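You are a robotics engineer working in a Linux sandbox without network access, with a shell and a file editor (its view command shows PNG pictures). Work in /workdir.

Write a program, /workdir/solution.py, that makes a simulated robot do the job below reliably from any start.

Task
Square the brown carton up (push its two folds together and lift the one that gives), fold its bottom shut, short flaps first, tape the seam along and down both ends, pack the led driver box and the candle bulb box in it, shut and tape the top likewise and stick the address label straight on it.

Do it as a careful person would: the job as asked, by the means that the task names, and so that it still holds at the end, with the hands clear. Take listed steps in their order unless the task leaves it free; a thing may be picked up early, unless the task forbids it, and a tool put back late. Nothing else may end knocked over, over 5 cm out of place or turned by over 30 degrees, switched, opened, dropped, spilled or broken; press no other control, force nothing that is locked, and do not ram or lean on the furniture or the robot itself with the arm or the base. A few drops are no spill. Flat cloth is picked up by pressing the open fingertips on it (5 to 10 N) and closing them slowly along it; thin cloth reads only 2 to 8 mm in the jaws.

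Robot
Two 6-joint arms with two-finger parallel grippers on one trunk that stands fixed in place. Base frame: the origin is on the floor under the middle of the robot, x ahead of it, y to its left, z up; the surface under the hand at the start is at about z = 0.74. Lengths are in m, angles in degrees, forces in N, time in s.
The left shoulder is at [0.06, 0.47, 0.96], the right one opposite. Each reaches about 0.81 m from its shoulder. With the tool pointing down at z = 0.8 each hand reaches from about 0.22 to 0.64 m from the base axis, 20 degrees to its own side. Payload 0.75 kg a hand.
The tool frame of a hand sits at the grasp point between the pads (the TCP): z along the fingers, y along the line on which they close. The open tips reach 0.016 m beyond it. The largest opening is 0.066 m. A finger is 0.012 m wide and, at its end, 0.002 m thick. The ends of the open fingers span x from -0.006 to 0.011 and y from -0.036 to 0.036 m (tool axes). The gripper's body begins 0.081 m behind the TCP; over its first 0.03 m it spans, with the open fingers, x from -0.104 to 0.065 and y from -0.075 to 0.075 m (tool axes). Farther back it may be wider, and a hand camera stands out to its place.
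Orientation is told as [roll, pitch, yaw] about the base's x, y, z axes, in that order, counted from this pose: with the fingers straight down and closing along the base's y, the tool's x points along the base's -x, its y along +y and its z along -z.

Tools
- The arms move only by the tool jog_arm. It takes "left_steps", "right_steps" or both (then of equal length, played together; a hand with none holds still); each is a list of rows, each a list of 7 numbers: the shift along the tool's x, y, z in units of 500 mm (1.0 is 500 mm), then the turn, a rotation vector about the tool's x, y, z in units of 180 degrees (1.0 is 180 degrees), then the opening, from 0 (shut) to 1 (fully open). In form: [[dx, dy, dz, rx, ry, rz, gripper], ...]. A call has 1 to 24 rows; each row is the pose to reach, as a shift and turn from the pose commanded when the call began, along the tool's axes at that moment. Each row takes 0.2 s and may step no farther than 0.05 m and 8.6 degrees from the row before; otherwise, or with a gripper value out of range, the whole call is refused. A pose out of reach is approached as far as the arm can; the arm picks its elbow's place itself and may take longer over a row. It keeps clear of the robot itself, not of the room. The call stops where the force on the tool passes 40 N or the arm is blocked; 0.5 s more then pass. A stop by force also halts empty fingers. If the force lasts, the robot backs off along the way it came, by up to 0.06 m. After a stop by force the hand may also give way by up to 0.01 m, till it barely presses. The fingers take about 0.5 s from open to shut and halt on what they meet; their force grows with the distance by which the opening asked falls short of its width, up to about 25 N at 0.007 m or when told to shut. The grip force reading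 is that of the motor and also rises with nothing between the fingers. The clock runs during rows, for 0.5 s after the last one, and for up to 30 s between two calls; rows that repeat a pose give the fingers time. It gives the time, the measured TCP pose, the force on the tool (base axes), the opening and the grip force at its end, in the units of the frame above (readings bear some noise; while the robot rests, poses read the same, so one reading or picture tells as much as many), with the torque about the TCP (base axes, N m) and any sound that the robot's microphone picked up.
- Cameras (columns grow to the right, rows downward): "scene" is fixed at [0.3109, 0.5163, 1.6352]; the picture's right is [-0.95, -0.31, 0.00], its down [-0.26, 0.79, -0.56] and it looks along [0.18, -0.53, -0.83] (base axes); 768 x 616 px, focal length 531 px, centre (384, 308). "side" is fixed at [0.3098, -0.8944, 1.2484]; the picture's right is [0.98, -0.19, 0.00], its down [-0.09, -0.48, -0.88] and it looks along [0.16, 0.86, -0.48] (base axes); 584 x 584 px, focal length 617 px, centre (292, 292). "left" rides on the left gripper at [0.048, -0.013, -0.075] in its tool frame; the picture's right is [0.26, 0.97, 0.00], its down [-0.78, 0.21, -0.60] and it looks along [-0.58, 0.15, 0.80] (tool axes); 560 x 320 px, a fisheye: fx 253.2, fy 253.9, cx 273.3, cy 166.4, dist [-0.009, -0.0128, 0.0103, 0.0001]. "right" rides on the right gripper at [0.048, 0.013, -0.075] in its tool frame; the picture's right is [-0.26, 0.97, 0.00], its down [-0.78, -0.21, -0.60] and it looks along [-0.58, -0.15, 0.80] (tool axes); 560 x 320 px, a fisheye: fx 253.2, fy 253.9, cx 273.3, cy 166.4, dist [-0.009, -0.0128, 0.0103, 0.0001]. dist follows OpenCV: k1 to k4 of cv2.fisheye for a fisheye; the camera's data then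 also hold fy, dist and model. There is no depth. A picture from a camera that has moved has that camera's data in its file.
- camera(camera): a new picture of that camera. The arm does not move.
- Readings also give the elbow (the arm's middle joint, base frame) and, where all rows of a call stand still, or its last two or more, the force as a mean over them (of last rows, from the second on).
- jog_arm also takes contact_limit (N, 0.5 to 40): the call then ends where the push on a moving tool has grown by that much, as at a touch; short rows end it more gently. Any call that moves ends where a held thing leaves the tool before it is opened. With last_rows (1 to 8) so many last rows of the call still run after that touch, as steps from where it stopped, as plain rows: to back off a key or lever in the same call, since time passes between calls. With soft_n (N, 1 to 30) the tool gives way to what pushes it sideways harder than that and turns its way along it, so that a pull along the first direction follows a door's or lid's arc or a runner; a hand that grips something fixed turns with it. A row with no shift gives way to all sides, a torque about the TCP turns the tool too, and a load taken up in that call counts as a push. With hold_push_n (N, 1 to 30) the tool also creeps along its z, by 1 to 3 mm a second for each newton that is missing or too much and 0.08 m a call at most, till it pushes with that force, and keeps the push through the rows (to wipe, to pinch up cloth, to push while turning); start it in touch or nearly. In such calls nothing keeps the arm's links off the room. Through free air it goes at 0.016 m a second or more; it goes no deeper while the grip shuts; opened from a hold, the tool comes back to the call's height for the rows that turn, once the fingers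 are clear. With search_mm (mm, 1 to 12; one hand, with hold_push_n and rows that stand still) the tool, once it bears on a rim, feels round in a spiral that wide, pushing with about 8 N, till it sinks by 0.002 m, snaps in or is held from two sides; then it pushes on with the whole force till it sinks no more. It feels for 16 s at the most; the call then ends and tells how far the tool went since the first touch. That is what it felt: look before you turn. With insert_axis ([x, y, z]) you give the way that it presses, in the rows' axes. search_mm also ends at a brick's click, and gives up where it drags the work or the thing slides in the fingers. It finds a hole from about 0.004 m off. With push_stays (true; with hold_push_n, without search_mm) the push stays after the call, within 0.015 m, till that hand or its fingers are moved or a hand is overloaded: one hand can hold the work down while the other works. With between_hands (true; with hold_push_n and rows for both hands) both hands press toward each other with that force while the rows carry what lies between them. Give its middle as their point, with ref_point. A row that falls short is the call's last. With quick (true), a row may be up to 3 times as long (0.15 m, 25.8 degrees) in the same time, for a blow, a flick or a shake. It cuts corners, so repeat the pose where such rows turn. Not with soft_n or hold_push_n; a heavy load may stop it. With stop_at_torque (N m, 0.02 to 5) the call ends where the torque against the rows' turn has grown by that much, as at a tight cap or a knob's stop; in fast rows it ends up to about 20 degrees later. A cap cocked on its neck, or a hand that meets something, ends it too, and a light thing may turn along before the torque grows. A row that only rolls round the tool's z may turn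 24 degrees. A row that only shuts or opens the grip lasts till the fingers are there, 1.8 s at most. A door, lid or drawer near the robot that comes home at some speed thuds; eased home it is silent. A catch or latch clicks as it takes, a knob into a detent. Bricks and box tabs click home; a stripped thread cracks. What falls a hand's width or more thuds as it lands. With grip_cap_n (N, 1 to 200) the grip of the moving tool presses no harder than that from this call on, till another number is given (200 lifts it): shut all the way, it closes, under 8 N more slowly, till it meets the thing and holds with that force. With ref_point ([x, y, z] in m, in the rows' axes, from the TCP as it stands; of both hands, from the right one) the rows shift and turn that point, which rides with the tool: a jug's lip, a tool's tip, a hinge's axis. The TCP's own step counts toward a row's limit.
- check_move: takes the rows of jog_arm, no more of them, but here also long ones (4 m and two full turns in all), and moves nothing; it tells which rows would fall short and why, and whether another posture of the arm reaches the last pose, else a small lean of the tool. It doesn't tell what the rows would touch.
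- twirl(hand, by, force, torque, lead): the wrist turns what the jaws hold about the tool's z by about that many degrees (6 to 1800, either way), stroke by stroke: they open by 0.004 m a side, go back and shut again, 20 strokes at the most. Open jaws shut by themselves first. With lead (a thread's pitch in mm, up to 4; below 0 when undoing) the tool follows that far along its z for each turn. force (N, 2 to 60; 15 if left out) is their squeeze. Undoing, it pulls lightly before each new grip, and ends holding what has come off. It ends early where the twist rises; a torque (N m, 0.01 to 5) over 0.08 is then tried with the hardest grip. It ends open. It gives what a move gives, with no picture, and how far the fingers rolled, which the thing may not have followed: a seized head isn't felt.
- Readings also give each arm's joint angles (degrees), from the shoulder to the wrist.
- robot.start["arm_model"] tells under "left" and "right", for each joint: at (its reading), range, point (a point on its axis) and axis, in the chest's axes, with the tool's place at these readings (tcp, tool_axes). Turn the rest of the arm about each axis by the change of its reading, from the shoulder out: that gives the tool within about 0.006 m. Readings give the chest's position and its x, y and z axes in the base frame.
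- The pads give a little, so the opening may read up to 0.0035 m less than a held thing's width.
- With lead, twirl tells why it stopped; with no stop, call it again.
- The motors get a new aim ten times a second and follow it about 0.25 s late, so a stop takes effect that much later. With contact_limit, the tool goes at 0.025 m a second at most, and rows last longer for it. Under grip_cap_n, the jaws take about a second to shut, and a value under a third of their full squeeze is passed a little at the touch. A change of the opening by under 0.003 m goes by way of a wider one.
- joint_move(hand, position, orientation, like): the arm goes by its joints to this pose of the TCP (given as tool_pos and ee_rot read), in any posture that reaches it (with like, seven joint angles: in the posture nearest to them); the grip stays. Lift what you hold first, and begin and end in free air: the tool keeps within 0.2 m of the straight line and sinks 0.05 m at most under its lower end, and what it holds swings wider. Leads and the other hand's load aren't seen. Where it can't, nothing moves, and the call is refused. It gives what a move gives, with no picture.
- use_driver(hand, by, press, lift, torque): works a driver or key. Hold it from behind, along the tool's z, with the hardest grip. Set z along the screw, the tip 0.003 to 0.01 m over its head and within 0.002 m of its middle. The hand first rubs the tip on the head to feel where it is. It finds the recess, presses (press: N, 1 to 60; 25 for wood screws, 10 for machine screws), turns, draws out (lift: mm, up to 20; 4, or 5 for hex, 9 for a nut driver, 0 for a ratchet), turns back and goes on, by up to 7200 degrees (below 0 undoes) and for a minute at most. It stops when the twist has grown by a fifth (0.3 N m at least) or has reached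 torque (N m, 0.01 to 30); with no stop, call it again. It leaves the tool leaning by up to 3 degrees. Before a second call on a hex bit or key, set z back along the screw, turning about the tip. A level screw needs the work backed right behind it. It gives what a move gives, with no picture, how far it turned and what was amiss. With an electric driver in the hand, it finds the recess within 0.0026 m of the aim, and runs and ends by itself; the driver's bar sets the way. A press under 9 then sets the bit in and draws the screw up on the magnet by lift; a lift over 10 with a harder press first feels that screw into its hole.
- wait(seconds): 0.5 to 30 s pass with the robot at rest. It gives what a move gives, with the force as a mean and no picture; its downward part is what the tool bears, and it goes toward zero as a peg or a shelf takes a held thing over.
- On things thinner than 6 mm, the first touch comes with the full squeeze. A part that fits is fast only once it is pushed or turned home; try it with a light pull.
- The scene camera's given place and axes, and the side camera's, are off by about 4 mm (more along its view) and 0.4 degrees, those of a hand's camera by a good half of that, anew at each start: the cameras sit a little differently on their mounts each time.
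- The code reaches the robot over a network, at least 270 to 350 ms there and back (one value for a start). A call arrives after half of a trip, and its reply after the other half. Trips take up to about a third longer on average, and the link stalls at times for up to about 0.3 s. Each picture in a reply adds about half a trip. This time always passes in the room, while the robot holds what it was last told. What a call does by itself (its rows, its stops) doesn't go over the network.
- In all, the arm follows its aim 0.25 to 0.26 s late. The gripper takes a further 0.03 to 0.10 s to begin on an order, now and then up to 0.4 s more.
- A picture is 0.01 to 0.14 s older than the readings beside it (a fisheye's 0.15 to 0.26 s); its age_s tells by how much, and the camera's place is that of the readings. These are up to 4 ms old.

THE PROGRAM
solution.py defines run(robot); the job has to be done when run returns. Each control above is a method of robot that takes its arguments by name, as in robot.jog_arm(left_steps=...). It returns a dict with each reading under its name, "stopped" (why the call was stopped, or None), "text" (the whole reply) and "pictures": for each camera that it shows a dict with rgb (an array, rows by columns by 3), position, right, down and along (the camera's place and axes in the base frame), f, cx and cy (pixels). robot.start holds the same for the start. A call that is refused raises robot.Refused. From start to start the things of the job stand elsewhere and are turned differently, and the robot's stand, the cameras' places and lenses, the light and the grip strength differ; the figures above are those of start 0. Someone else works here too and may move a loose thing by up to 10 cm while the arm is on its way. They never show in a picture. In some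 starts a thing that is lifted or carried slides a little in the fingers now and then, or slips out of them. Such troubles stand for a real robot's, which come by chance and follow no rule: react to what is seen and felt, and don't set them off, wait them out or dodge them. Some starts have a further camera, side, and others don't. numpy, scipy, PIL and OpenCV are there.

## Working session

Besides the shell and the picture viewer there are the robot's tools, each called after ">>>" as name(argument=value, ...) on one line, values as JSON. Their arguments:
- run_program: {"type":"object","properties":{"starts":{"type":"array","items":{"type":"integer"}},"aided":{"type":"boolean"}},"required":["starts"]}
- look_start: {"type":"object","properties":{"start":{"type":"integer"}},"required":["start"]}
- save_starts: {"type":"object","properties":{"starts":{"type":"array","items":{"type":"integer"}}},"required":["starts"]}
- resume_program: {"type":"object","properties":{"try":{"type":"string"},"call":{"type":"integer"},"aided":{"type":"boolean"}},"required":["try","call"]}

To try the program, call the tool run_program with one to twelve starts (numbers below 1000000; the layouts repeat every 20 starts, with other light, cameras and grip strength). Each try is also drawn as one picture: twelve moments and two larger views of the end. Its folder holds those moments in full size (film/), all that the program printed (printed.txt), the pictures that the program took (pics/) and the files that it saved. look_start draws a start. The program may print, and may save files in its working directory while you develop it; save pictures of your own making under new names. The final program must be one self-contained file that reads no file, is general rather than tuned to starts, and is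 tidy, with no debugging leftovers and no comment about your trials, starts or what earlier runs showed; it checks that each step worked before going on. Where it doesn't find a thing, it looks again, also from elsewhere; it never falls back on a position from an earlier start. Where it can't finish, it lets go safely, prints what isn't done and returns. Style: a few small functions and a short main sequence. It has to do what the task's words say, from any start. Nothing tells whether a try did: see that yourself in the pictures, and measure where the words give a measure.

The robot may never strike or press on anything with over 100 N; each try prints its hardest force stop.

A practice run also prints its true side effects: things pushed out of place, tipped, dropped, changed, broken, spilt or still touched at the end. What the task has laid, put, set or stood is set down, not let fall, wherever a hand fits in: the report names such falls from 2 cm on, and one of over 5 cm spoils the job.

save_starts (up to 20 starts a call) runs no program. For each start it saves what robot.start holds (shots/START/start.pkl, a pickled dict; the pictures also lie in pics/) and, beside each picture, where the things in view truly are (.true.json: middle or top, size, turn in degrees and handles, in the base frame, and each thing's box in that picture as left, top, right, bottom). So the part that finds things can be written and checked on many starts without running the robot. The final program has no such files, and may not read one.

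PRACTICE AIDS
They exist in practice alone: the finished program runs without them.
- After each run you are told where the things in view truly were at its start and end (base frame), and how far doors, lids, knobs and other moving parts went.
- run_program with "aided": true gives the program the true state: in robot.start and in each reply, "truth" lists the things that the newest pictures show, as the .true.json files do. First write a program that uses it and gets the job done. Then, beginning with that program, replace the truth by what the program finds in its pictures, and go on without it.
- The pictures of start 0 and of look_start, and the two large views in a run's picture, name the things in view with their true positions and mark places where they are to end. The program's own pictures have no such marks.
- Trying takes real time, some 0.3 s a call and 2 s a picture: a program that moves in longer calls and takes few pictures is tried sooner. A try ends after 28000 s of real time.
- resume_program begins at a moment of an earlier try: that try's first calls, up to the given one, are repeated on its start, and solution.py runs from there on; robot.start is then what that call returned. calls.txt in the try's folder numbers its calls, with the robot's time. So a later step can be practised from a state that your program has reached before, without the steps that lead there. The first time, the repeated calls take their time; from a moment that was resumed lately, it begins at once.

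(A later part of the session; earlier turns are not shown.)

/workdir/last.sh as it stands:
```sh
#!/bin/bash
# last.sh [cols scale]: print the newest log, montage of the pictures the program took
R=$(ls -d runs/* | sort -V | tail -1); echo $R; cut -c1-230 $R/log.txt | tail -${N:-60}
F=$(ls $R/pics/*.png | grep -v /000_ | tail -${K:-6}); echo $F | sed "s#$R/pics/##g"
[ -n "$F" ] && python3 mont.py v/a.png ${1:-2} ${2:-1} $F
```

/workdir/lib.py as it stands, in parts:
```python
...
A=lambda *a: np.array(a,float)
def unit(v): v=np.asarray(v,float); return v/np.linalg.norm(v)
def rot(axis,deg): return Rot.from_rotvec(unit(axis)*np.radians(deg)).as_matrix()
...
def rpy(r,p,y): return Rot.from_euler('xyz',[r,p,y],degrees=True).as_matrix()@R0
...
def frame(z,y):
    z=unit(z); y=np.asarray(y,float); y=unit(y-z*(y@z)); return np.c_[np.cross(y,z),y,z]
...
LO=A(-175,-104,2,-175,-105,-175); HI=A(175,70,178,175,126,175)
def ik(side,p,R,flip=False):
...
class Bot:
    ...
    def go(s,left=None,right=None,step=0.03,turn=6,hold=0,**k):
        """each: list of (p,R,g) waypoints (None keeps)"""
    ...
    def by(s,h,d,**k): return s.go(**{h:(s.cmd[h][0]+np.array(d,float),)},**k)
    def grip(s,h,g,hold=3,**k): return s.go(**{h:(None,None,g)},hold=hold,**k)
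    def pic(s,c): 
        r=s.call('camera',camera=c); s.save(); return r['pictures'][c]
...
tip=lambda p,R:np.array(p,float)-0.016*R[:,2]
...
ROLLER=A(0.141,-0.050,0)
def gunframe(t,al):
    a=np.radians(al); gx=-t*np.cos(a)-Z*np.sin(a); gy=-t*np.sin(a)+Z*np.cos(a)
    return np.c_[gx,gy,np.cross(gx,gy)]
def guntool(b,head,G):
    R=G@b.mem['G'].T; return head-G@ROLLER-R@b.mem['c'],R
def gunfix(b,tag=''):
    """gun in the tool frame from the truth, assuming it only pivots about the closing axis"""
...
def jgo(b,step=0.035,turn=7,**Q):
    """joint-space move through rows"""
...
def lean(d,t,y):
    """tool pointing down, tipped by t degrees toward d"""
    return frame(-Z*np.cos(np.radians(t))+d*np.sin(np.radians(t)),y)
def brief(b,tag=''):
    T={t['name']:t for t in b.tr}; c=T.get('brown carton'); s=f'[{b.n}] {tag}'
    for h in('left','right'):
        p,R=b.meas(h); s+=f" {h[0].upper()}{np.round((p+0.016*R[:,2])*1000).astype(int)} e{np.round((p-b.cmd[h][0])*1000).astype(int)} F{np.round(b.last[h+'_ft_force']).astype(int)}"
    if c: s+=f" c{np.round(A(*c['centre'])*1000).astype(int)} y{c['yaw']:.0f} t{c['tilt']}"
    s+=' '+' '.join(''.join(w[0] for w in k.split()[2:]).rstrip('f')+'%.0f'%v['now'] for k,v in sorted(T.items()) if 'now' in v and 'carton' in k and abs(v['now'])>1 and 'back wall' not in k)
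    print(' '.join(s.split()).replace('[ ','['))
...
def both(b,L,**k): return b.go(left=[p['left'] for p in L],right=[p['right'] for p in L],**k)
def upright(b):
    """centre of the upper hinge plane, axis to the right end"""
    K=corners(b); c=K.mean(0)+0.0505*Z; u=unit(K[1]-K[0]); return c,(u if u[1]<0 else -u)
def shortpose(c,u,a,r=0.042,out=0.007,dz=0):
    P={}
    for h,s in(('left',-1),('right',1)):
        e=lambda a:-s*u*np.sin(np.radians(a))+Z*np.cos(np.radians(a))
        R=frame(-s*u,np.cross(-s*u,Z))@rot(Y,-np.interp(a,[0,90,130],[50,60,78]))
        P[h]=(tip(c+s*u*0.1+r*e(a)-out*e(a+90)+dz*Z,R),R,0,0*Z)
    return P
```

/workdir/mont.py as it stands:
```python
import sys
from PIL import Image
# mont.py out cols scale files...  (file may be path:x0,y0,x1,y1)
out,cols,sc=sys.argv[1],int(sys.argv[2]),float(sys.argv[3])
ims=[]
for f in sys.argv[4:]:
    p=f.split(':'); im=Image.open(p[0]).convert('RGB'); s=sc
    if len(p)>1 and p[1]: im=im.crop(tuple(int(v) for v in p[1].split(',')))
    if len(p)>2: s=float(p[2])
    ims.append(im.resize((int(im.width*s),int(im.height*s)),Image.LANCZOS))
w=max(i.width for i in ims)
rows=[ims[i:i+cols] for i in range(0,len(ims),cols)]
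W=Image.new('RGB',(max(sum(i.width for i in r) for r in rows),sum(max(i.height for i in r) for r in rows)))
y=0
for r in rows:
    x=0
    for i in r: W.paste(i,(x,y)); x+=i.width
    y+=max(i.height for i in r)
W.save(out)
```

```bash
cd /workdir && ./last.sh 2 1
```

```text
runs/034_start10
[0.434  0.0296 0.9115] [-0.0175 -0.9998  0.    ]
[88] ready L[435 154 953] e[-1 0 -1] F[9 -4 -1] R[432 -93 955] e[0 2 1] F[1 1 -4] c[362 32 861] y-91 t90 lw89 rw89
[89] at45 L[445 116 947] e[10 11 1] F[-8 10 1] R[443 -55 948] e[10 -9 2] F[-7 -10 1] c[368 36 861] y-91 t90 bt3 lb33 lw87 rb32 rw87
[90] back L[436 142 952] e[0 1 -1] F[10 -4 -1] R[432 -83 953] e[0 -1 -1] F[8 5 -2] c[365 37 861] y-91 t90 bt2 ft2 lb14 lw85 rb13 rw85
[91] at90 L[445 94 927] e[10 7 9] F[-6 9 6] R[442 -33 926] e[9 -5 8] F[-6 -7 5] c[373 37 861] y-92 t90 bb-2 bt4 fb-2 lb69 lw86 rb68 rw86
[92] back L[435 131 955] e[-1 1 0] F[10 -6 -2] R[432 -72 954] e[0 -1 -1] F[10 5 -1] c[368 38 861] y-92 t90 bb-2 bt1 fb-2 ft2 lb34 lw85 rb34 rw85
[93] at120 L[436 87 904] e[1 -2 8] F[-7 6 3] R[432 -27 904] e[-1 3 7] F[-6 -7 1] c[367 35 861] y-92 t90 bb-2 fb-1 ft3 lb102 lw87 rb98 rw87
[94] back L[434 109 948] e[-1 1 -2] F[10 -6 -1] R[432 -50 949] e[-1 -1 -1] F[10 7 0] c[367 35 861] y-92 t90 bb-2 fb-1 ft2 lb53 lw87 rb50 rw87
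[95] at145 L[434 91 901] e[-1 -9 20] F[-1 1 22] R[430 -31 899] e[-3 9 18] F[3 4 19] c[364 35 861] y-92 t90 bb-2 fb-2 ft4 lb106 lw87 rb104 rw87
[96] back L[434 95 936] e[-1 1 -1] F[8 -6 -2] R[432 -37 937] e[-1 -2 0] F[10 8 -1] c[368 35 861] y-92 t90 bb-2 bt2 fb-1 lb59 lw87 rb57 rw87
[97] L[433 96 938] e[-2 2 1] F[4 -2 -1] R[432 -37 940] e[-1 -2 2] F[4 2 -1] c[368 35 861] y-92 t90 bb-2 bt2 fb-1 lb59 lw87 rb57 rw87
123_side.png 137_side.png
```

```bash
cd /workdir && cat >> lib.py <<'E'
def longpose(c,u,a,r=0.05,out=0.008,F=0,hs=(('left',-1,1),('right',1,-1)),y=0.05):
    P={}; w=np.cross(Z,u)
    for h,s,k in hs:
        e=lambda a:-k*w*np.sin(np.radians(a))+Z*np.cos(np.radians(a))
        R=frame(-s*u,np.cross(-s*u,Z))@rot(Y,-50)
        P[h]=(tip(c+s*u*y+k*w*0.07+r*e(a)-out*e(a+90),R),R,0,F*e(a+90))
    return P
E
cat > exp.py <<'E'
def main(robot):
    b=Bot(robot,'/workdir/runs/034_start10/state_98.pkl')
    c,u=upright(b); print(c,u)
    both(b,[shortpose(c,u,60,dz=0.1),longpose(c+0.06*Z,u,0,out=0.025,y=0.02),longpose(c,u,0,out=0.025,y=0.02)]); brief(b,'ready')
    for a in (0,15,30,50,70):
        both(b,[longpose(c,u,x,F=4,y=np.interp(x,[20,80],[0.02,0.06])) for x in np.linspace(a,a+(15 if a<30 else 20),3)],step=0.01,hold=1); brief(b,f'from{a}')
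    b.pic('side')
E
python3 dry.py
```

```text
 ok
```

>>> resume_program(try="034_start10", call=98, aided=true)

```text
start 10: the program ran to its end; ended at 253 s after 7 calls; force stops 0; side effects: order is still touched; order back is still touched; order back bottom is still touched; order front bottom is still touched; picture: runs/035_start10/film.png
truly, at the start (base frame, m): brown carton middle [0.378, 0.083, 0.742], turned 9.0 degrees; led driver box middle [0.314, -0.302, 0.76], turned 55.0 degrees; brown carton inside top [0.385, 0.039, 0.813], turned 9.0 degrees; candle bulb box middle [0.453, -0.313, 0.76], turned 69.0 degrees; address label middle [0.622, -0.304, 0.815], turned -84.0 degrees; brown carton left bottom flap middle [0.362, -0.003, 0.748], turned to 0.0 degrees (shut 90.0, open 0.0); brown carton left wall middle [0.348, 0.078, 0.748], turned to 2.0 degrees (shut 90.0, open 0.0); brown carton front bottom flap middle [0.392, -0.002, 0.742], turned to 0.0 degrees (shut 90.0, open 0.0); brown carton left top flap middle [0.335, 0.16, 0.748], turned to 0.0 degrees (shut 90.0, open 0.0); brown carton front top flap middle [0.364, 0.168, 0.742], turned to 0.0 degrees (shut 90.0, open 0.0); label feeder middle [0.648, -0.301, 0.777], turned -84.0 degrees; brown carton back wall middle [0.516, 0.106, 0.751], turned to 178.0 degrees (shut 90.0, open 0.0); brown carton back bottom flap middle [0.53, 0.021, 0.751], turned to 0.0 degrees (shut 90.0, open 0.0); brown carton back top flap middle [0.502, 0.191, 0.751], turned to 0.0 degrees (shut 90.0, open 0.0); brown carton right bottom flap middle [0.559, 0.03, 0.744], turned to -0.0 degrees (shut 90.0, open 0.0); brown carton right top flap middle [0.532, 0.192, 0.744],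 turned to -0.0 degrees (shut 90.0, open 0.0)
truly, at the end (base frame, m): brown carton middle [0.408, -0.023, 0.861], turned -27.0 degrees; led driver box middle [0.314, -0.302, 0.76], turned 55.0 degrees; brown carton inside top [0.44, 0.041, 0.906], turned -27.0 degrees; candle bulb box middle [0.453, -0.313, 0.76], turned 69.0 degrees; address label middle [0.622, -0.304, 0.815], turned -84.0 degrees; brown carton back bottom flap middle [0.477, 0.102, 0.948], turned to 1.2 degrees (shut 90.0, open 0.0); brown carton front bottom flap middle [0.408, -0.022, 0.948], turned to 1.1 degrees (shut 90.0, open 0.0); brown carton back wall middle [0.477, 0.103, 0.861], turned to 92.6 degrees (shut 90.0, open 0.0); brown carton right bottom flap middle [0.507, 0.009, 0.927], turned to 57.5 degrees (shut 90.0, open 0.0); brown carton left bottom flap middle [0.378, 0.071, 0.927], turned to 58.7 degrees (shut 90.0, open 0.0); brown carton right wall middle [0.534, -0.006, 0.861], turned to 87.4 degrees (shut 90.0, open 0.0); brown carton left wall middle [0.352, 0.086, 0.861], turned to 87.4 degrees (shut 90.0, open 0.0); brown carton front top flap middle [0.408, -0.021, 0.775], turned to 2.5 degrees (shut 90.0, open 0.0); brown carton back top flap middle [0.477, 0.102, 0.775], turned to 1.0 degrees (shut 90.0, open 0.0); brown carton right top flap middle [0.533, -0.006, 0.779], turned to -0.0 degrees (shut 90.0, open 0.0); brown carton left top flap middle [0.352, 0.086, 0.779], turned to 0.0 degrees (shut 90.0, open 0.0)
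truly, parts that move: brown carton left bottom flap turns from 90 (shut) to 0 (open) degrees: 0 at the start, 0 to 106 on the way, 58.7 at the end; brown carton left wall turns from 90 (shut) to 0 (open) degrees: 2 at the start, 2 to 89.9 on the way, 87.4 at the end; brown carton front bottom flap turns from 90 (shut) to 0 (open) degrees: 0 at the start, -2.3 to 5.4 on the way, 1.1 at the end; brown carton left top flap turns from 90 (shut) to 0 (open) degrees: 0 at the start, 0 to 0 on the way, 0 at the end; brown carton front top flap turns from 90 (shut) to 0 (open) degrees: 0 at the start, 0 to 10.9 on the way, 2.5 at the end; brown carton back wall turns from 90 (shut) to 0 (open) degrees: 178 at the start, 90.1 to 178 on the way, 92.6 at the end; brown carton back bottom flap turns from 90 (shut) to 0 (open) degrees: 0 at the start, -2.1 to 5.4 on the way, 1.2 at the end; brown carton back top flap turns from 90 (shut) to 0 (open) degrees: 0 at the start, -1.8 to 3.6 on the way, 1 at the end
```

```bash
cd /workdir && K=1 ./last.sh 1 1
```

```text
runs/035_start10
[0.4397 0.0287 0.9115] [-0.0349 -0.9994  0.    ]
[99] ready L[537 46 960] e[2 1 -1] F[18 -10 1] R[341 13 960] e[-3 1 -1] F[0 0 3] c[368 35 861] y-92 t90 bb-2 bt2 fb-1 lb59 lw87 rb57 rw87
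[100] from0 L[519 64 964] e[14 18 2] F[20 -2 4] R[375 10 964] e[1 -1 2] F[-13 -12 4] c[376 23 861] y-80 t90 bb5 bt1 fb5 lb59 lw90 rb57 rw90
[101] from15 L[511 75 963] e[18 21 4] F[21 -3 5] R[377 11 964] e[-10 7 5] F[-12 -7 6] c[375 22 861] y-74 t90 bb5 fb5 ft2 lb59 lw90 rb57 rw90
[102] from30 L[500 87 963] e[22 20 13] F[22 -6 10] R[375 10 963] e[-26 20 13] F[-13 -2 16] c[372 21 860] y-68 t90 bb5 bt-2 fb5 ft11 lb59 lw90 rb58 rw90
[103] from50 L[491 108 946] e[23 27 10] F[7 5 6] R[403 -23 927] e[-8 1 -9] F[-5 -4 5] c[393 -3 861] y-47 t90 bb5 bt1 fb5 ft3 lb59 lw90 rb58 rw90
[104] from70 L[479 111 911] e[17 23 -8] F[4 4 3] R[418 -39 906] e[1 -8 -13] F[-2 -4 5] c[408 -23 861] y-27 t90 bb1 fb1 ft2 lb59 lw87 rb58 rw87
147_side.png
```

```bash
cd /workdir && cat >> lib.py <<'E'
def span(I,O,z,F=0*Z):
    """tool pose along z with one fingertip at I and the other in line with O; camera up"""
    d=O-I; h=unit(z*[1,1,0]); d=d-h*(d@z)/(h@z); R=frame(z,d)
    if R[2,0]<0: R=R@rot(Z,180)
    return (tip(I+d/2,R),R,min(1,np.linalg.norm(d)/0.066),F)
sn=lambda a:np.sin(np.radians(a)); cs=lambda a:np.cos(np.radians(a))
def foldpose(c,u,a,ph,out=0,xin=0.036,lift=0,pitch=38,k=-1,Fs=0,Fl=0,d=None,r=0.033):
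    """inner fingers on the short flaps (angle a), outer fingers on the long flap on side k (angle ph)"""
    P={}; w=-k*np.cross(Z,u); H=c-0.07*w
    for h,s in(('left',-1),('right',1)):
        i=-s*u; e=lambda a:i*sn(a)+Z*cs(a); f=lambda a:w*sn(a)+Z*cs(a)
        I=H+xin*w-0.1*i-0.002*Z+r*e(a)-(0.0037+0.005*sn(a)+out)*e(a+90)+lift*Z
        O=I+d[0]*w+d[1]*Z if d is not None else H+0.04*f(ph)-0.008*f(ph+90)
        P[h]=span(I,O,i*cs(pitch)-Z*sn(pitch),Fs*e(a+90)+Fl*f(ph+90))
    return P
E
cat > exp.py <<'E'
def main(robot):
    b=Bot(robot,'/workdir/runs/033_start10/state_87.pkl')
    c,u=upright(b); print(c,u); d=(-0.054,0.028)
    both(b,[foldpose(c,u,0,0,out=0.05,d=d,lift=0.02),foldpose(c,u,0,0,out=0.01,d=d)]); brief(b,'ready')
    both(b,[foldpose(c,u,a,0,d=d,Fs=np.interp(a,[0,15,95],[0,4,7])) for a in range(0,100,8)],step=0.01,hold=1); brief(b,'shorts')
    for L in ((0,10,20),(28,36)):
        both(b,[foldpose(c,u,96,p,Fs=7,Fl=min(3.5,p/3)) for p in L],step=0.01,turn=4,hold=1); brief(b,f'A{L[-1]}')
    b.pic('side')
    for L in ((42,50,60),(70,80,90)):
        both(b,[foldpose(c,u,96,p,Fl=4,xin=np.interp(p,[36,60,90],[0.036,0.085,0.105]),lift=np.interp(p,[36,45,90],[0,0.009,0.012])) for p in L],step=0.01,turn=4,hold=1); brief(b,f'A{L[-1]}')
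    b.pic('side')
E
python3 dry.py
```

```text
 ok
```

>>> resume_program(try="033_start10", call=87, aided=true)

```text
start 10: the program ran to its end; ended at 210 s after 8 calls; force stops 0; side effects: order left bottom is still touched; order right bottom is still touched; picture: runs/036_start10/film.png
truly, at the start (base frame, m): brown carton middle [0.378, 0.083, 0.742], turned 9.0 degrees; led driver box middle [0.314, -0.302, 0.76], turned 55.0 degrees; brown carton inside top [0.385, 0.039, 0.813], turned 9.0 degrees; candle bulb box middle [0.453, -0.313, 0.76], turned 69.0 degrees; address label middle [0.622, -0.304, 0.815], turned -84.0 degrees; brown carton left bottom flap middle [0.362, -0.003, 0.748], turned to 0.0 degrees (shut 90.0, open 0.0); brown carton left wall middle [0.348, 0.078, 0.748], turned to 2.0 degrees (shut 90.0, open 0.0); brown carton front bottom flap middle [0.392, -0.002, 0.742], turned to 0.0 degrees (shut 90.0, open 0.0); brown carton left top flap middle [0.335, 0.16, 0.748], turned to 0.0 degrees (shut 90.0, open 0.0); brown carton front top flap middle [0.364, 0.168, 0.742], turned to 0.0 degrees (shut 90.0, open 0.0); label feeder middle [0.648, -0.301, 0.777], turned -84.0 degrees; brown carton back wall middle [0.516, 0.106, 0.751], turned to 178.0 degrees (shut 90.0, open 0.0); brown carton back bottom flap middle [0.53, 0.021, 0.751], turned to 0.0 degrees (shut 90.0, open 0.0); brown carton back top flap middle [0.502, 0.191, 0.751], turned to 0.0 degrees (shut 90.0, open 0.0); brown carton right bottom flap middle [0.559, 0.03, 0.744], turned to -0.0 degrees (shut 90.0, open 0.0); brown carton right top flap middle [0.532, 0.192, 0.744], turned to -0.0 degrees (shut 90.0, open 0.0)
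truly, at the end (base frame, m): brown carton middle [0.44, 0.034, 0.861], turned -91.0 degrees; led driver box middle [0.314, -0.302, 0.76], turned 55.0 degrees; brown carton inside top [0.512, 0.033, 0.906], turned -91.0 degrees; candle bulb box middle [0.453, -0.313, 0.76], turned 69.0 degrees; address label middle [0.622, -0.304, 0.815], turned -84.0 degrees; brown carton left bottom flap middle [0.512, 0.096, 0.915], turned to 79.5 degrees (shut 90.0, open 0.0); brown carton right bottom flap middle [0.512, -0.038, 0.918], turned to 73.3 degrees (shut 90.0, open 0.0); brown carton front bottom flap middle [0.44, 0.034, 0.948], turned to 0.8 degrees (shut 90.0, open 0.0); brown carton left wall middle [0.514, 0.131, 0.861], turned to 87.3 degrees (shut 90.0, open 0.0); brown carton right wall middle [0.51, -0.072, 0.861], turned to 87.3 degrees (shut 90.0, open 0.0); brown carton left top flap middle [0.514, 0.131, 0.779], turned to 0.0 degrees (shut 90.0, open 0.0); brown carton right top flap middle [0.509, -0.072, 0.779], turned to -0.0 degrees (shut 90.0, open 0.0); brown carton back bottom flap middle [0.583, 0.025, 0.948], turned to 0.2 degrees (shut 90.0, open 0.0); brown carton front top flap middle [0.439, 0.034, 0.775], turned to -1.7 degrees (shut 90.0, open 0.0); brown carton back wall middle [0.583, 0.025, 0.861], turned to 92.7 degrees (shut 90.0, open 0.0); brown carton back top flap middle [0.581, 0.025, 0.775], turned to 3.2 degrees (shut 90.0, open 0.0)
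truly, parts that move: brown carton left bottom flap turns from 90 (shut) to 0 (open) degrees: 0 at the start, 0 to 101.4 on the way, 79.5 at the end; brown carton left wall turns from 90 (shut) to 0 (open) degrees: 2 at the start, 2 to 89.3 on the way, 87.3 at the end; brown carton front bottom flap turns from 90 (shut) to 0 (open) degrees: 0 at the start, 0 to 10 on the way, 0.8 at the end; brown carton left top flap turns from 90 (shut) to 0 (open) degrees: 0 at the start, 0 to 0 on the way, 0 at the end; brown carton front top flap turns from 90 (shut) to 0 (open) degrees: 0 at the start, -7.1 to 1.2 on the way, -1.7 at the end; brown carton back wall turns from 90 (shut) to 0 (open) degrees: 178 at the start, 90.7 to 178 on the way, 92.7 at the end; brown carton back bottom flap turns from 90 (shut) to 0 (open) degrees: 0 at the start, 0 to 0.2 on the way, 0.2 at the end; brown carton back top flap turns from 90 (shut) to 0 (open) degrees: 0 at the start, 0 to 9.8 on the way, 3.2 at the end
```

```bash
cd /workdir && K=2 ./last.sh 2 1
```

```text
runs/036_start10
[0.434  0.0296 0.9115] [-0.0175 -0.9998  0.    ]
[88] ready L[374 133 957] e[-1 -1 1] F[-6 4 0] R[371 -70 958] e[0 2 1] F[-6 -4 1] c[362 32 861] y-91 t90 lw89 rw89
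[89] shorts L[373 89 922] e[-1 3 -6] F[2 -1 7] R[374 -26 922] e[1 -1 -6] F[2 1 8] c[363 34 861] y-91 t90 ft1 lb100 lw89 rb96 rw89
[90] A20 L[388 85 925] e[2 3 -8] F[-7 1 7] R[387 -24 924] e[3 -3 -9] F[-5 -1 4] c[378 34 861] y-93 t90 bt8 fb7 ft-4 lb101 lw89 rb100 rw89
[91] A36 L[392 85 924] e[1 1 -8] F[-5 0 8] R[392 -25 922] e[3 -2 -9] F[-3 0 8] c[387 34 861] y-92 t90 bt10 fb10 ft-7 lb101 lw87 rb103 rw87
[93] A60 L[428 96 927] e[5 5 -4] F[-7 4 2] R[427 -36 926] e[7 -5 -6] F[-6 -4 2] c[432 34 861] y-91 t90 bt3 ft-2 lb80 lw87 rb74 rw87
[94] A90 L[437 101 918] e[-1 2 -5] F[-6 2 2] R[434 -41 917] e[-1 -2 -5] F[-5 -3 4] c[440 34 861] y-91 t90 bt3 ft-2 lb80 lw87 rb73 rw87
130_side.png 133_side.png
```

View /workdir/v/a.png

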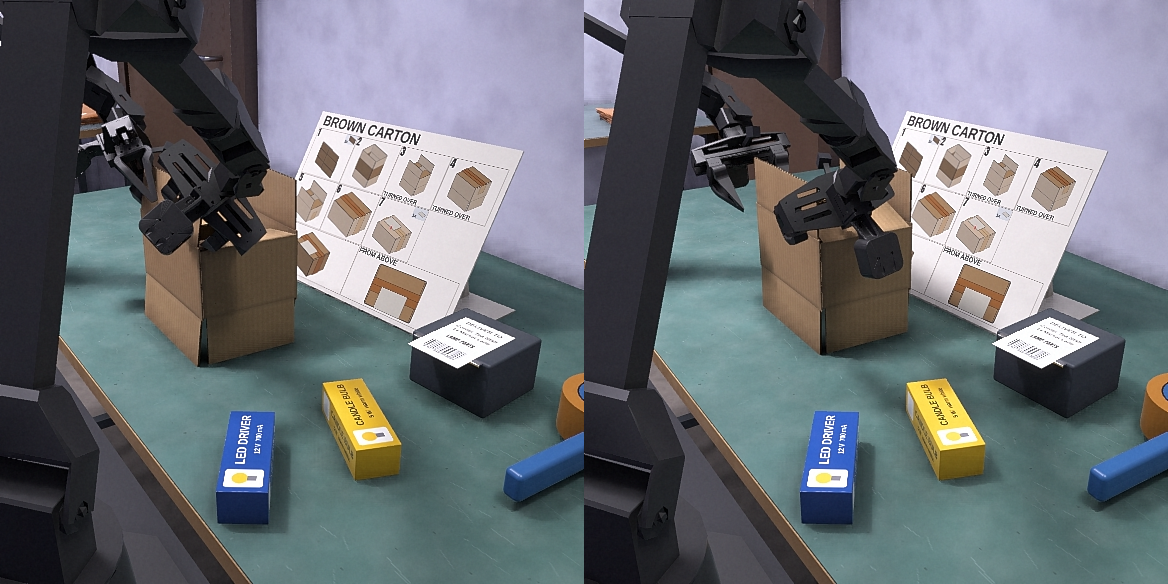

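```bash
cd /workdir && cat >> lib.py <<'E'
def straddle(c,u,x,z,lam,g=1,F=0,a=0):
    """inner fingertips x inside the end walls and z above the short hinges"""
    P={}; w=np.cross(Z,u)
    for h,s in(('left',-1),('right',1)):
        i=-s*u; R=rot(u,-8)@lean(i,lam,-u)
        P[h]=(tip(c-0.002*Z+i*(x-0.1)+z*Z,R)-0.033*g*R[:,1]*s,R,g,F*(i*cs(a)-Z*sn(a)))
    return P
E
cat > exp.py <<'E'
def main(robot):
    b=Bot(robot,'/workdir/runs/033_start10/state_87.pkl')
    c,u=upright(b); P=straddle(c,u,-0.05,0.06,25); print(c,u,P['left'][1])
    jgo(b,**{h:ik(h,*P[h][:2]) for h in P}); brief(b,'ready'); print(b.qd)
    r=0.04
    both(b,[straddle(c,u,-0.015,r,25)]+[straddle(c,u,r*sn(a)-0.005*cs(a),r*cs(a)+0.004*sn(a),np.interp(a,[30,90],[25,5]),1,min(3,a/4),a) for a in range(0,91,10)],step=0.015); brief(b,'90')
    both(b,[straddle(c,u,0.033,-0.02,0,1,4,120)],step=0.01); brief(b,'deep')
    both(b,[straddle(c,u,0,-0.02,0,0)],step=0.004,hold=4); brief(b,'pinch'); print(b.last['left_grip_width'],b.last['right_grip_width']); b.pic('side')
    both(b,[straddle(c,u,0.033,-0.02,0,1)],hold=3); both(b,[straddle(c,u,0.033,0.03,5,1),straddle(c,u,0.0,0.09,20,1)],step=0.015); brief(b,'out')
    c,u=upright(b); P=longpose(c+0.06*Z,u,0,out=0.025,y=0.0)
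    jgo(b,**{h:ik(h,*P[h][:2]) for h in P}); both(b,[P,longpose(c,u,0,out=0.025,y=0.0)]); brief(b,'ready')
    for a in (0,30,60):
        both(b,[longpose(c,u,x,F=min(4,x/3),y=np.interp(x,[45,80],[0.0,0.04]),r=np.interp(x,[45,90],[0.055,0.04])) for x in np.linspace(a,a+30,4)],step=0.01,hold=1); brief(b,f'to{a+30}')
    b.pic('side')
E
python3 dry.py v | grep -v '^\[[0-9]*\] '
```

```text
[0.434  0.0296 0.9115] [-0.0175 -0.9998  0.    ] [[-0.9901 -0.043  -0.1335]
 [ 0.0173  0.9072 -0.4204]
 [ 0.1392 -0.4185 -0.8975]]
{'left': array([22.7957, 17.8245, 87.2641, 27.1587, 74.2134, 16.2142]), 'right': array([30.0454, 21.1495, 82.1534, 26.7308, 71.7329, 25.4187])}
0.0491 0.0495
 ok
```

```bash
cd /workdir && sed -i 's/R=rot(u,-8)@lean(i,lam,-u)/R=rot(u,8)@lean(i,lam,-u)/' lib.py && python3 dry.py
```

```text
 ok
```

>>> resume_program(try="033_start10", call=87, aided=true)

```text
start 10: the program ran to its end; ended at 222 s after 13 calls; force stops 0; side effects: order back bottom is still touched; order front bottom is still touched; picture: runs/037_start10/film.png
truly, at the start (base frame, m): brown carton middle [0.378, 0.083, 0.742], turned 9.0 degrees; led driver box middle [0.314, -0.302, 0.76], turned 55.0 degrees; brown carton inside top [0.385, 0.039, 0.813], turned 9.0 degrees; candle bulb box middle [0.453, -0.313, 0.76], turned 69.0 degrees; address label middle [0.622, -0.304, 0.815], turned -84.0 degrees; brown carton left bottom flap middle [0.362, -0.003, 0.748], turned to 0.0 degrees (shut 90.0, open 0.0); brown carton left wall middle [0.348, 0.078, 0.748], turned to 2.0 degrees (shut 90.0, open 0.0); brown carton front bottom flap middle [0.392, -0.002, 0.742], turned to 0.0 degrees (shut 90.0, open 0.0); brown carton left top flap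 middle [0.335, 0.16, 0.748], turned to 0.0 degrees (shut 90.0, open 0.0); brown carton front top flap middle [0.364, 0.168, 0.742], turned to 0.0 degrees (shut 90.0, open 0.0); label feeder middle [0.648, -0.301, 0.777], turned -84.0 degrees; brown carton back wall middle [0.516, 0.106, 0.751], turned to 178.0 degrees (shut 90.0, open 0.0); brown carton back bottom flap middle [0.53, 0.021, 0.751], turned to 0.0 degrees (shut 90.0, open 0.0); brown carton back top flap middle [0.502, 0.191, 0.751], turned to 0.0 degrees (shut 90.0, open 0.0); brown carton right bottom flap middle [0.559, 0.03, 0.744], turned to -0.0 degrees (shut 90.0, open 0.0); brown carton right top flap middle [0.532, 0.192, 0.744], turned to -0.0 degrees (shut 90.0, open 0.0)
truly, at the end (base frame, m): brown carton middle [0.368, 0.03, 0.861], turned -79.0 degrees; led driver box middle [0.314, -0.302, 0.76], turned 55.0 degrees; brown carton inside top [0.439, 0.043, 0.906], turned -79.0 degrees; candle bulb box middle [0.453, -0.313, 0.76], turned 69.0 degrees; address label middle [0.622, -0.304, 0.815], turned -84.0 degrees; brown carton front bottom flap middle [0.384, 0.033, 0.944], turned to 26.8 degrees (shut 90.0, open 0.0); brown carton back bottom flap middle [0.476, 0.044, 0.92], turned to 77.0 degrees (shut 90.0, open 0.0); brown carton left bottom flap middle [0.425, 0.105, 0.905], turned to 95.6 degrees (shut 90.0, open 0.0); brown carton right bottom flap middle [0.453, -0.025, 0.904], turned to 96.2 degrees (shut 90.0, open 0.0); brown carton back wall middle [0.51, 0.05, 0.861], turned to 92.8 degrees (shut 90.0, open 0.0); brown carton left wall middle [0.42, 0.14, 0.861], turned to 87.2 degrees (shut 90.0, open 0.0); brown carton right wall middle [0.458, -0.06, 0.861],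 turned to 87.2 degrees (shut 90.0, open 0.0); brown carton front top flap middle [0.367, 0.03, 0.775], turned to -1.8 degrees (shut 90.0, open 0.0); brown carton back top flap middle [0.507, 0.049, 0.775], turned to 5.5 degrees (shut 90.0, open 0.0); brown carton left top flap middle [0.42, 0.14, 0.779], turned to 0.0 degrees (shut 90.0, open 0.0); brown carton right top flap middle [0.458, -0.06, 0.779], turned to -0.0 degrees (shut 90.0, open 0.0)
truly, parts that move: brown carton left bottom flap turns from 90 (shut) to 0 (open) degrees: 0 at the start, 0 to 172 on the way, 95.6 at the end; brown carton left wall turns from 90 (shut) to 0 (open) degrees: 2 at the start, 2 to 90.1 on the way, 87.2 at the end; brown carton front bottom flap turns from 90 (shut) to 0 (open) degrees: 0 at the start, -5.3 to 42.3 on the way, 26.8 at the end; brown carton left top flap turns from 90 (shut) to 0 (open) degrees: 0 at the start, 0 to 0 on the way, 0 at the end; brown carton front top flap turns from 90 (shut) to 0 (open) degrees: 0 at the start, -1.8 to 3.3 on the way, -1.8 at the end; brown carton back wall turns from 90 (shut) to 0 (open) degrees: 178 at the start, 89.9 to 178 on the way, 92.8 at the end; brown carton back bottom flap turns from 90 (shut) to 0 (open) degrees: 0 at the start, 0 to 77 on the way, 77 at the end; brown carton back top flap turns from 90 (shut) to 0 (open) degrees: 0 at the start, 0 to 5.5 on the way, 5.5 at the end
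```

```bash
cd /workdir && K=2 ./last.sh 2 1
```

```text
runs/037_start10
[0.434  0.0296 0.9115] [-0.0175 -0.9998  0.    ] [[-0.9901  0.0746  0.1187]
 [ 0.0173  0.9051 -0.4248]
 [-0.1392 -0.4185 -0.8975]]
[88] ready L[443 209 959] e[3 -1 3] F[6 -2 -2] R[435 -149 958] e[2 2 2] F[3 2 -2] c[362 32 861] y-91 t90 lw89 rw89
{'left': array([25.5412,  9.4115, 99.4424, 23.7252, 55.6167, 11.9131]), 'right': array([33.6609, 13.262 , 94.0078, 20.0758, 53.4856, 23.5995])}
[89] 90 L[439 128 910] e[3 6 0] F[-7 9 3] R[436 -67 912] e[4 -4 2] F[-5 -8 3] c[366 33 861] y-91 t90 bt4 ft2 lb91 lw89 rb84 rw89
[90] deep L[437 133 889] e[1 3 0] F[-5 5 3] R[434 -69 896] e[1 1 7] F[-1 0 8] c[364 33 861] y-91 t90 bt2 fb-5 ft3 lb127 lw89 rb110 rw89
[91] pinch L[437 132 890] e[2 2 0] F[-8 9 -1] R[437 -72 895] e[5 -2 5] F[-5 -7 1] c[364 33 862] y-91 t90 bt2 fb-5 lb172 lw90 rb172 rw90
0.0055 0.0043
[94] out L[437 163 988] e[-1 2 0] F[8 -6 2] R[433 -103 986] e[0 -1 -2] F[8 7 1] c[358 35 861] y-92 t90 bt1 fb-1 ft1 lb96 lw88 rb96 rw88
[96] ready L[527 27 962] e[2 0 0] F[18 -11 2] R[331 34 962] e[-4 0 1] F[1 0 3] c[358 35 861] y-92 t90 bt1 fb-1 ft1 lb96 lw88 rb96 rw88
[97] to30 L[484 37 960] e[5 8 -3] F[17 -6 3] R[378 35 964] e[-3 2 1] F[-11 -6 3] c[359 29 861] y-83 t90 bb24 fb24 lb96 lw87 rb96 rw87
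[98] to60 L[469 53 947] e[8 7 3] F[12 -6 6] R[384 24 947] e[-14 9 3] F[2 7 4] c[356 28 861] y-83 t90 bb44 fb42 ft3 lb96 lw90 rb96 rw90
[99] to90 L[477 81 924] e[15 11 4] F[10 -2 11] R[373 6 919] e[-25 14 -1] F[-6 2 11] c[368 30 861] y-79 t90 bb76 bt6 fb27 ft-2 lb96 lw87 rb96 rw87
130_side.png 139_side.png
```

```bash
cd /workdir && cat >> lib.py <<'E'
def sides(c,u,a,r=0.055,out=0.007,on=1,g=0.7,dz=0):
    """both hands on the long flaps; u points across the seam to the right"""
    P={}
    for h,s in(('left',-1),('right',1)):
        e=lambda a:-s*u*sn(a)+Z*cs(a)
        R=frame(-s*u,np.cross(-s*u,Z))@rot(Y,-np.interp(a,[0,90],[25,40]))
        P[h]=(tip(c+s*u*0.07+r*e(a)-out*e(a+90)+dz*Z,R),R,g,on*0.0066*(0.42*a+5)/r*e(a+90))
    return P
E
cat > exp.py <<'E'
def main(robot):
    b=Bot(robot,'/workdir/runs/037_start10/state_94.pkl')
    c,u=upright(b); w=np.cross(Z,u)
    b.by('left',A(-0.05,0.12,0.05))
    R=lean(-u,20,w); R=R if R[2,0]>0 else R@rot(Z,180)
    p=c-0.072*w+0.05*Z
    jgo(b,right=ik('right',p+0.08*Z,R)); b.go(right=(p,R,0.5)); b.grip('right',0,hold=4); brief(b,'pinched')
    c2=A(0.42,-0.07,c[2]+0.003); T=lambda k:rot(Z,92*k)
    b.go(right=[(c+(c2-c)*k+T(k)@(p-c),T(k)@R) for k in np.linspace(0.1,1,10)],step=0.015,turn=4); brief(b,'turned')
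    b.grip('right',0.5); b.by('right',0.07*Z); brief(b,'free')
    c,u=upright(b); u=np.cross(Z,u); u=u if u[1]<0 else -u
    if abs(u[1])<0.7: u=-Y
    P=sides(c,u,0,out=0.05,on=0,dz=0.06); jgo(b,**{h:ik(h,*P[h][:2]) for h in P}); both(b,[sides(c,u,0,out=0.025,on=0)]); brief(b,'ready')
    for a in (0,30,60):
        both(b,[sides(c,u,x) for x in np.linspace(a,a+30,4)],step=0.01,hold=1); brief(b,f'to{a+30}')
    both(b,[sides(c,u,70,out=0.012,on=0),sides(c,u,35,out=0.02,on=0),sides(c,u,0,out=0.08,on=0,dz=0.06)],step=0.015); brief(b,'off')
    b.pic('side')
E
python3 dry.py
```

```text
 ok
```

>>> resume_program(try="037_start10", call=94, aided=true)

```text
start 10: the program ran to its end; ended at 245 s after 15 calls; force stops 0; side effects: none; picture: runs/038_start10/film.png
truly, at the start (base frame, m): brown carton middle [0.378, 0.083, 0.742], turned 9.0 degrees; led driver box middle [0.314, -0.302, 0.76], turned 55.0 degrees; brown carton inside top [0.385, 0.039, 0.813], turned 9.0 degrees; candle bulb box middle [0.453, -0.313, 0.76], turned 69.0 degrees; address label middle [0.622, -0.304, 0.815], turned -84.0 degrees; brown carton left bottom flap middle [0.362, -0.003, 0.748], turned to 0.0 degrees (shut 90.0, open 0.0); brown carton left wall middle [0.348, 0.078, 0.748], turned to 2.0 degrees (shut 90.0, open 0.0); brown carton front bottom flap middle [0.392, -0.002, 0.742], turned to 0.0 degrees (shut 90.0, open 0.0); brown carton left top flap middle [0.335, 0.16, 0.748], turned to 0.0 degrees (shut 90.0, open 0.0); brown carton front top flap middle [0.364, 0.168, 0.742], turned to 0.0 degrees (shut 90.0, open 0.0); label feeder middle [0.648, -0.301, 0.777], turned -84.0 degrees; brown carton back wall middle [0.516, 0.106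, 0.751], turned to 178.0 degrees (shut 90.0, open 0.0); brown carton back bottom flap middle [0.53, 0.021, 0.751], turned to 0.0 degrees (shut 90.0, open 0.0); brown carton back top flap middle [0.502, 0.191, 0.751], turned to 0.0 degrees (shut 90.0, open 0.0); brown carton right bottom flap middle [0.559, 0.03, 0.744], turned to -0.0 degrees (shut 90.0, open 0.0); brown carton right top flap middle [0.532, 0.192, 0.744], turned to -0.0 degrees (shut 90.0, open 0.0)
truly, at the end (base frame, m): brown carton middle [0.43, -0.145, 0.861], turned 1.0 degrees; led driver box middle [0.314, -0.302, 0.76], turned 55.0 degrees; candle bulb box middle [0.453, -0.313, 0.76], turned 69.0 degrees; address label middle [0.622, -0.304, 0.815], turned -84.0 degrees; brown carton back bottom flap middle [0.434, -0.027, 0.937], turned to 46.3 degrees (shut 90.0, open 0.0); brown carton front bottom flap middle [0.429, -0.119, 0.937], turned to 45.6 degrees (shut 90.0, open 0.0); brown carton back wall middle [0.433, -0.001, 0.861], turned to 92.8 degrees (shut 90.0, open 0.0); brown carton left bottom flap middle [0.365, -0.076, 0.905], turned to 95.5 degrees (shut 90.0, open 0.0); brown carton right bottom flap middle [0.498, -0.07, 0.904], turned to 96.1 degrees (shut 90.0, open 0.0); brown carton left wall middle [0.33, -0.075, 0.861], turned to 87.2 degrees (shut 90.0, open 0.0); brown carton back top flap middle [0.433, -0.002, 0.775], turned to 1.6 degrees (shut 90.0, open 0.0); brown carton front top flap middle [0.43, -0.144, 0.775], turned to 0.8 degrees (shut 90.0, open 0.0); brown carton left top flap middle [0.33, -0.075, 0.779], turned to 0.0 degrees (shut 90.0, open 0.0); brown carton right top flap middle [0.533, -0.071, 0.779], turned to -0.0 degrees (shut 90.0, open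 0.0); label feeder middle [0.648, -0.301, 0.777], turned -84.0 degrees; carton leaflet middle [0.76, 0.011, 0.873], turned -84.0 degrees
truly, parts that move: brown carton left bottom flap turns from 90 (shut) to 0 (open) degrees: 0 at the start, 0 to 172 on the way, 95.5 at the end; brown carton left wall turns from 90 (shut) to 0 (open) degrees: 2 at the start, 2 to 89.6 on the way, 87.2 at the end; brown carton front bottom flap turns from 90 (shut) to 0 (open) degrees: 0 at the start, -5.3 to 90.5 on the way, 45.6 at the end; brown carton left top flap turns from 90 (shut) to 0 (open) degrees: 0 at the start, 0 to 0 on the way, 0 at the end; brown carton front top flap turns from 90 (shut) to 0 (open) degrees: 0 at the start, 0 to 3.3 on the way, 0.8 at the end; brown carton back wall turns from 90 (shut) to 0 (open) degrees: 178 at the start, 90.4 to 178 on the way, 92.8 at the end; brown carton back bottom flap turns from 90 (shut) to 0 (open) degrees: 0 at the start, 0 to 90.5 on the way, 46.3 at the end; brown carton back top flap turns from 90 (shut) to 0 (open) degrees: 0 at the start, 0 to 3.5 on the way, 1.6 at the end
```

```bash
cd /workdir && K=1 ./last.sh 1 1; cat runs/017_start10/log.txt | cut -c1-200 | head -30; ls runs/017_start10
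```

```text
runs/038_start10
[98] pinched L[386 282 1037] e[-2 2 -1] F[4 -3 0] R[356 40 943] e[-2 1 -3] F[3 3 0] c[355 35 862] y-91 t90 ft1 lb96 lw87 rb96 rw87
[100] turned L[385 282 1038] e[-3 2 -1] F[4 -1 -1] R[416 -142 951] e[1 0 2] F[-11 -8 -3] c[422 -142 872] y0 t92 fb-2 ft1 lb96 lw87 rb96 rw87
[102] free L[385 283 1038] e[-3 2 -1] F[3 -2 -1] R[416 -141 1022] e[2 1 2] F[-9 -8 -4] c[424 -146 861] y2 t90 bt1 fb-1 ft1 lb96 lw87 rb96 rw87
[104] ready L[420 21 965] e[-2 0 -1] F[0 1 3] R[427 -167 964] e[-1 2 -2] F[1 -1 3] c[424 -146 861] y2 t90 bt1 fb-1 ft1 lb96 lw87 rb96 rw87
[105] to30 L[431 -19 963] e[7 6 1] F[-7 12 2] R[433 -129 963] e[6 -7 0] F[-7 -8 2] c[430 -146 861] y1 t90 bb24 bt1 fb23 ft1 lb96 lw87 rb96 rw87
[106] to60 L[431 -43 945] e[7 5 0] F[-5 9 5] R[432 -106 945] e[6 -6 0] F[-5 -7 5] c[430 -146 861] y1 t90 bb56 bt1 fb54 ft1 lb96 lw87 rb96 rw87
[107] to90 L[424 -59 917] e[0 0 -1] F[-6 6 7] R[427 -89 915] e[2 0 -3] F[-5 -3 7] c[430 -145 861] y1 t90 bb90 bt2 fb90 lb96 lw87 rb96 rw87
[108] off L[420 76 1024] e[1 0 -2] F[7 -6 -2] R[428 -226 1025] e[-2 -2 -1] F[0 0 -3] c[430 -145 861] y1 t90 bb46 bt2 fb46 lb96 lw87 rb96 rw87
151_side.png
[18] there r p [ 0.3316 -0.0685  0.8283] err [-2.4 -0.2 -3.5] [-0.8 -0.6  1. ] F [-4.0, -4.0, -0.3] w 0.0218 g 22.9
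     {'name': 'blue tape gun', 'centre': [0.33, -0.006, 0.829], 'size': [0.307, 0.125, 0.058], 'yaw': 76.0, 'tilt': 4, 'foot_top_z': [0.789, 0.87], 'handles': [[0.323, -0.101, 0.823]]}
     {'name': 'blue tape gun', 'centre': [0.33, -0.006, 0.829], 'size': [0.307, 0.125, 0.058], 'yaw': 76.0, 'tilt': 4, 'foot_top_z': [0.789, 0.87], 'handles': [[0.323, -0.101, 0.824]]}
     {'name': 'blue tape gun', 'centre': [0.33, -0.006, 0.83], 'size': [0.307, 0.125, 0.058], 'yaw': 76.0, 'tilt': 4, 'foot_top_z': [0.789, 0.87], 'handles': [[0.324, -0.1, 0.824]]}
calls.txt
film
film.png
log.txt
pics
printed.txt
snap_20.pkl
snap_22.pkl
snap_24.pkl
solution.py
state_17.pkl
state_18.pkl
state_19.pkl
state_20.pkl
state_21.pkl
state_22.pkl
state_23.pkl
state_24.pkl
```

```bash
cd /workdir && python3 -c "
from lib import *
s=pickle.load(open('runs/018_start10/state_27.pkl','rb')); print(s['mem']); print(s['truth']['blue tape gun'])
G=s['mem']['G']
for al in (95,70,40,10):
  for be in (0,20,40):
    t=rot(Z,be)@-X; c=A(0.42,-0.08,0.92); head=c+(-0.115 if al>60 else 0.115)*t
    Gw=gunframe(t,al); R=Gw@G.T; p=head-Gw@ROLLER-R@s['mem']['c']; print(al,be,p.round(3),(p-0.2*R[:,2]).round(3),ik('right',p,R))
"
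```

```text
{'G': array([[-0.7357,  0.    , -0.6773],
       [ 0.    ,  1.    ,  0.    ],
       [ 0.6773,  0.    , -0.7357]]), 'c': array([-0.0414,  0.0182,  0.0415])}
{'name': 'blue tape gun', 'centre': [0.484, 0.035, 0.933], 'size': [0.307, 0.125, 0.058], 'yaw': 1.0, 'tilt': 91, 'foot_top_z': [0.778, 1.089], 'handles': [[0.408, 0.033, 0.99]]}
95 0 [ 0.584 -0.082  1.116] [ 0.596 -0.23   1.251] None
95 20 [ 0.575 -0.026  1.116] [ 0.636 -0.16   1.251] None
95 40 [0.547 0.024 1.116] [ 0.651 -0.082  1.251] None
70 0 [ 0.497 -0.082  1.118] [ 0.45  -0.23   1.246] [ 31.6493  20.2241  65.0782  36.5024  58.0515 103.4473]
70 20 [ 0.493 -0.056  1.118] [ 0.5   -0.21   1.246] [30.6023 34.6945 41.2764 43.9695 78.5832 92.8381]
70 40 [ 0.48  -0.033  1.118] [ 0.539 -0.175  1.246] None
40 0 [ 0.173 -0.082  1.073] [ 0.069 -0.23   1.16 ] [  87.8651  -18.8873  129.0802  -73.2128   30.8588 -151.8546]
40 20 [ 0.188 -0.167  1.073] [ 0.141 -0.341  1.16 ] [ 57.9167 -38.0374 142.2008  51.0644  19.6508  64.7838]
40 40 [ 0.232 -0.241  1.073] [ 0.247 -0.42   1.16 ] [ 14.9423 -28.6992 136.5924  67.5804  73.4711  19.4207]
10 0 [ 0.114 -0.082  0.986] [-0.019 -0.23   1.009] [ 108.217     4.1105  140.8084 -111.1253   67.7868 -115.2824]
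10 20 [ 0.133 -0.187  0.986] [ 0.058 -0.371  1.009] [  90.9316  -24.1549  170.1315 -150.5607   52.521   -98.6856]
10 40 [ 0.187 -0.279  0.986] [ 0.18  -0.477  1.009] [ -3.2239 -18.7995 166.553   85.5179  84.8389 -50.2205]
```

```bash
cd /workdir && cat >> lib.py <<'E'
def takegun(b,cen=A(0.66,-0.474,0.769),yaw=-3):
    G=rot(Z,yaw); p=cen+G@A(-0.058,-0.018,0.002); R=G@rpy(0,-40,0)
    if R[0,2]<0: R=G@rpy(0,40,0)
    jgo(b,right=ik('right',p+0.13*Z-0.03*R[:,2],R)); b.go(right=[(p-0.05*R[:,2],R,0.8),(p,)],step=0.02,hold=1); b.grip('right',0,hold=4)
    b.mem['G']=rot(Y,-47.5)@np.c_[Z,Y,-X]; b.mem['c']=b.mem['G']@A(0.058,0.017,-0.004)
    b.mem['load_right']=[(4*Z,b.mem['c']+b.mem['G']@A(0.03,0,0))]
    b.by('right',0.15*Z,step=0.015); b.by('right',A(-0.15,0.05,0.08))
E
cat > exp.py <<'E'
def main(robot):
    b=Bot(robot,'/workdir/runs/038_start10/state_109.pkl')
    c,_=upright(b); d=rot(Z,-22)@X; R=lean(d,35,np.cross(Z,d)); R=R if R[2,0]>0 else R@rot(Z,180)
    if abs(ik('left',c,R)[5])>170: R=R@rot(Z,180)
    p=c-0.06*X; print(ik('left',tip(p,R),R),R[:,0])
    b.by('right',A(0,-0.1,0.05))
    jgo(b,left=ik('left',tip(p+0.09*Z,R),R)); b.go(left=(tip(p+0.052*Z,R),R,1)); b.go(left=[(tip(p+0.008*Z,R),R,0.85,-10*Z),(None,None,None,-16*Z)],step=0.008); brief(b,'held')
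    takegun(b); print(b.last['right_grip_width'])
    t=-X; G=gunframe(t,70); h=c+0.085*X+(0.0037+0.012)*Z
    jgo(b,right=ik('right',*guntool(b,h+0.05*Z,G))); b.pic('side'); gunfix(b); brief(b,'above'); print(h)
E
python3 dry.py v
```

```text
[  68.3203   40.668    60.9765  -29.8674   56.4056 -121.7493] [ 0.7595 -0.3069  0.5736]
[114] held L[362 -62 879] e[-9 10 -40] F[7 -6 -2] R[429 -325 1090] e[-1 -1 14] F[0 0 -3] c[430 -145 861] y1 t90 bb46 bt2 fb46 lb96 lw87 rb96 rw87
 **k): return s.go(**{h:(s.cmd[h][0]+np.array(d,float),)},**k)
                              ~~~~^^^^^^^^^^^^^^^^^^^^^^^^^^^^^^^^^^^^^^^^^^^^
  File "/workdir/lib.py", line 130, in go
    return s.rows(out,**k)
           ~~~~~~^^^^^^^^^
  File "/workdir/lib.py", line 107, in rows
    if q is None or (q<LO-1).any() or (q>HI+1).any(): raise ValueError(f'out of reach {h} {p} {q}')
                                                      ^^^^^^^^^^^^^^^^^^^^^^^^^^^^^^^^^^^^^^^^^^^^^
ValueError: out of reach right [ 0.6011 -0.4889  0.876 ] [  -1.6952   23.6054  103.7608  176.1733  -12.6684 -175.2666]
```

```bash
cd /workdir && cat >> lib.py <<'E'
def ikb(h,p,R,ref=None):
    c=[q for q in (ik(h,p,R,f) for f in (False,True)) if q is not None and (q>LO).all() and (q<HI).all()]
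    return min(c,key=lambda q:np.abs(q-(0 if ref is None else ref))[3:].sum())
def takegun(b,cen=A(0.66,-0.474,0.769),yaw=-3):
    G=rot(Z,yaw); p=cen+G@A(-0.058,-0.018,0.002); R=G@lean(X,30,Y)
    for q in (p+0.13*Z-0.05*R[:,2],p-0.05*R[:,2],p): print(ikb('right',q,R).round())
    jgo(b,right=ikb('right',p+0.13*Z-0.05*R[:,2],R)); b.go(right=[(p-0.05*R[:,2],R,0.8),(p,)],step=0.02,hold=1); b.grip('right',0,hold=4)
    b.mem['G']=rot(Y,-47.5)@np.c_[Z,Y,-X]; b.mem['c']=b.mem['G']@A(0.058,0.017,-0.004)
    b.mem['load_right']=[(4*Z,b.mem['c']+b.mem['G']@A(0.03,0,0))]
    R=G@b.mem['G'].T
    b.go(right=(p+0.02*Z,R),turn=3); b.by('right',0.1*Z,step=0.015); b.by('right',A(-0.1,0.03,0.08))
E
python3 dry.py v; python3 -c "
from lib import *
G=rot(Y,-47.5)@np.c_[Z,Y,-X]; print(G.T)"
```

```text
[  68.3203   40.668    60.9765  -29.8674   56.4056 -121.7493] [ 0.7595 -0.3069  0.5736]
[114] held L[362 -62 879] e[-9 10 -40] F[7 -6 -2] R[429 -325 1090] e[-1 -1 14] F[0 0 -3] c[430 -145 861] y1 t90 bb46 bt2 fb46 lb96 lw87 rb96 rw87
[-2. 16. 97. -1. 37.  2.]
[ -2.  29. 104.  -2.  17.   3.]
[-2. 38. 98. -2. 14.  3.]
0.046
no gun
[123] above L[362 -62 879] e[-9 10 -40] F[7 -6 -2] R[481 -65 1188] e[-3 0 22] F[0 0 -3] c[430 -145 861] y1 t90 bb46 bt2 fb46 lb96 lw87 rb96 rw87
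[ 0.5172 -0.073   0.9272]
 ok
[[-0.7373  0.      0.6756]
 [ 0.      1.      0.    ]
 [-0.6756  0.     -0.7373]]
```

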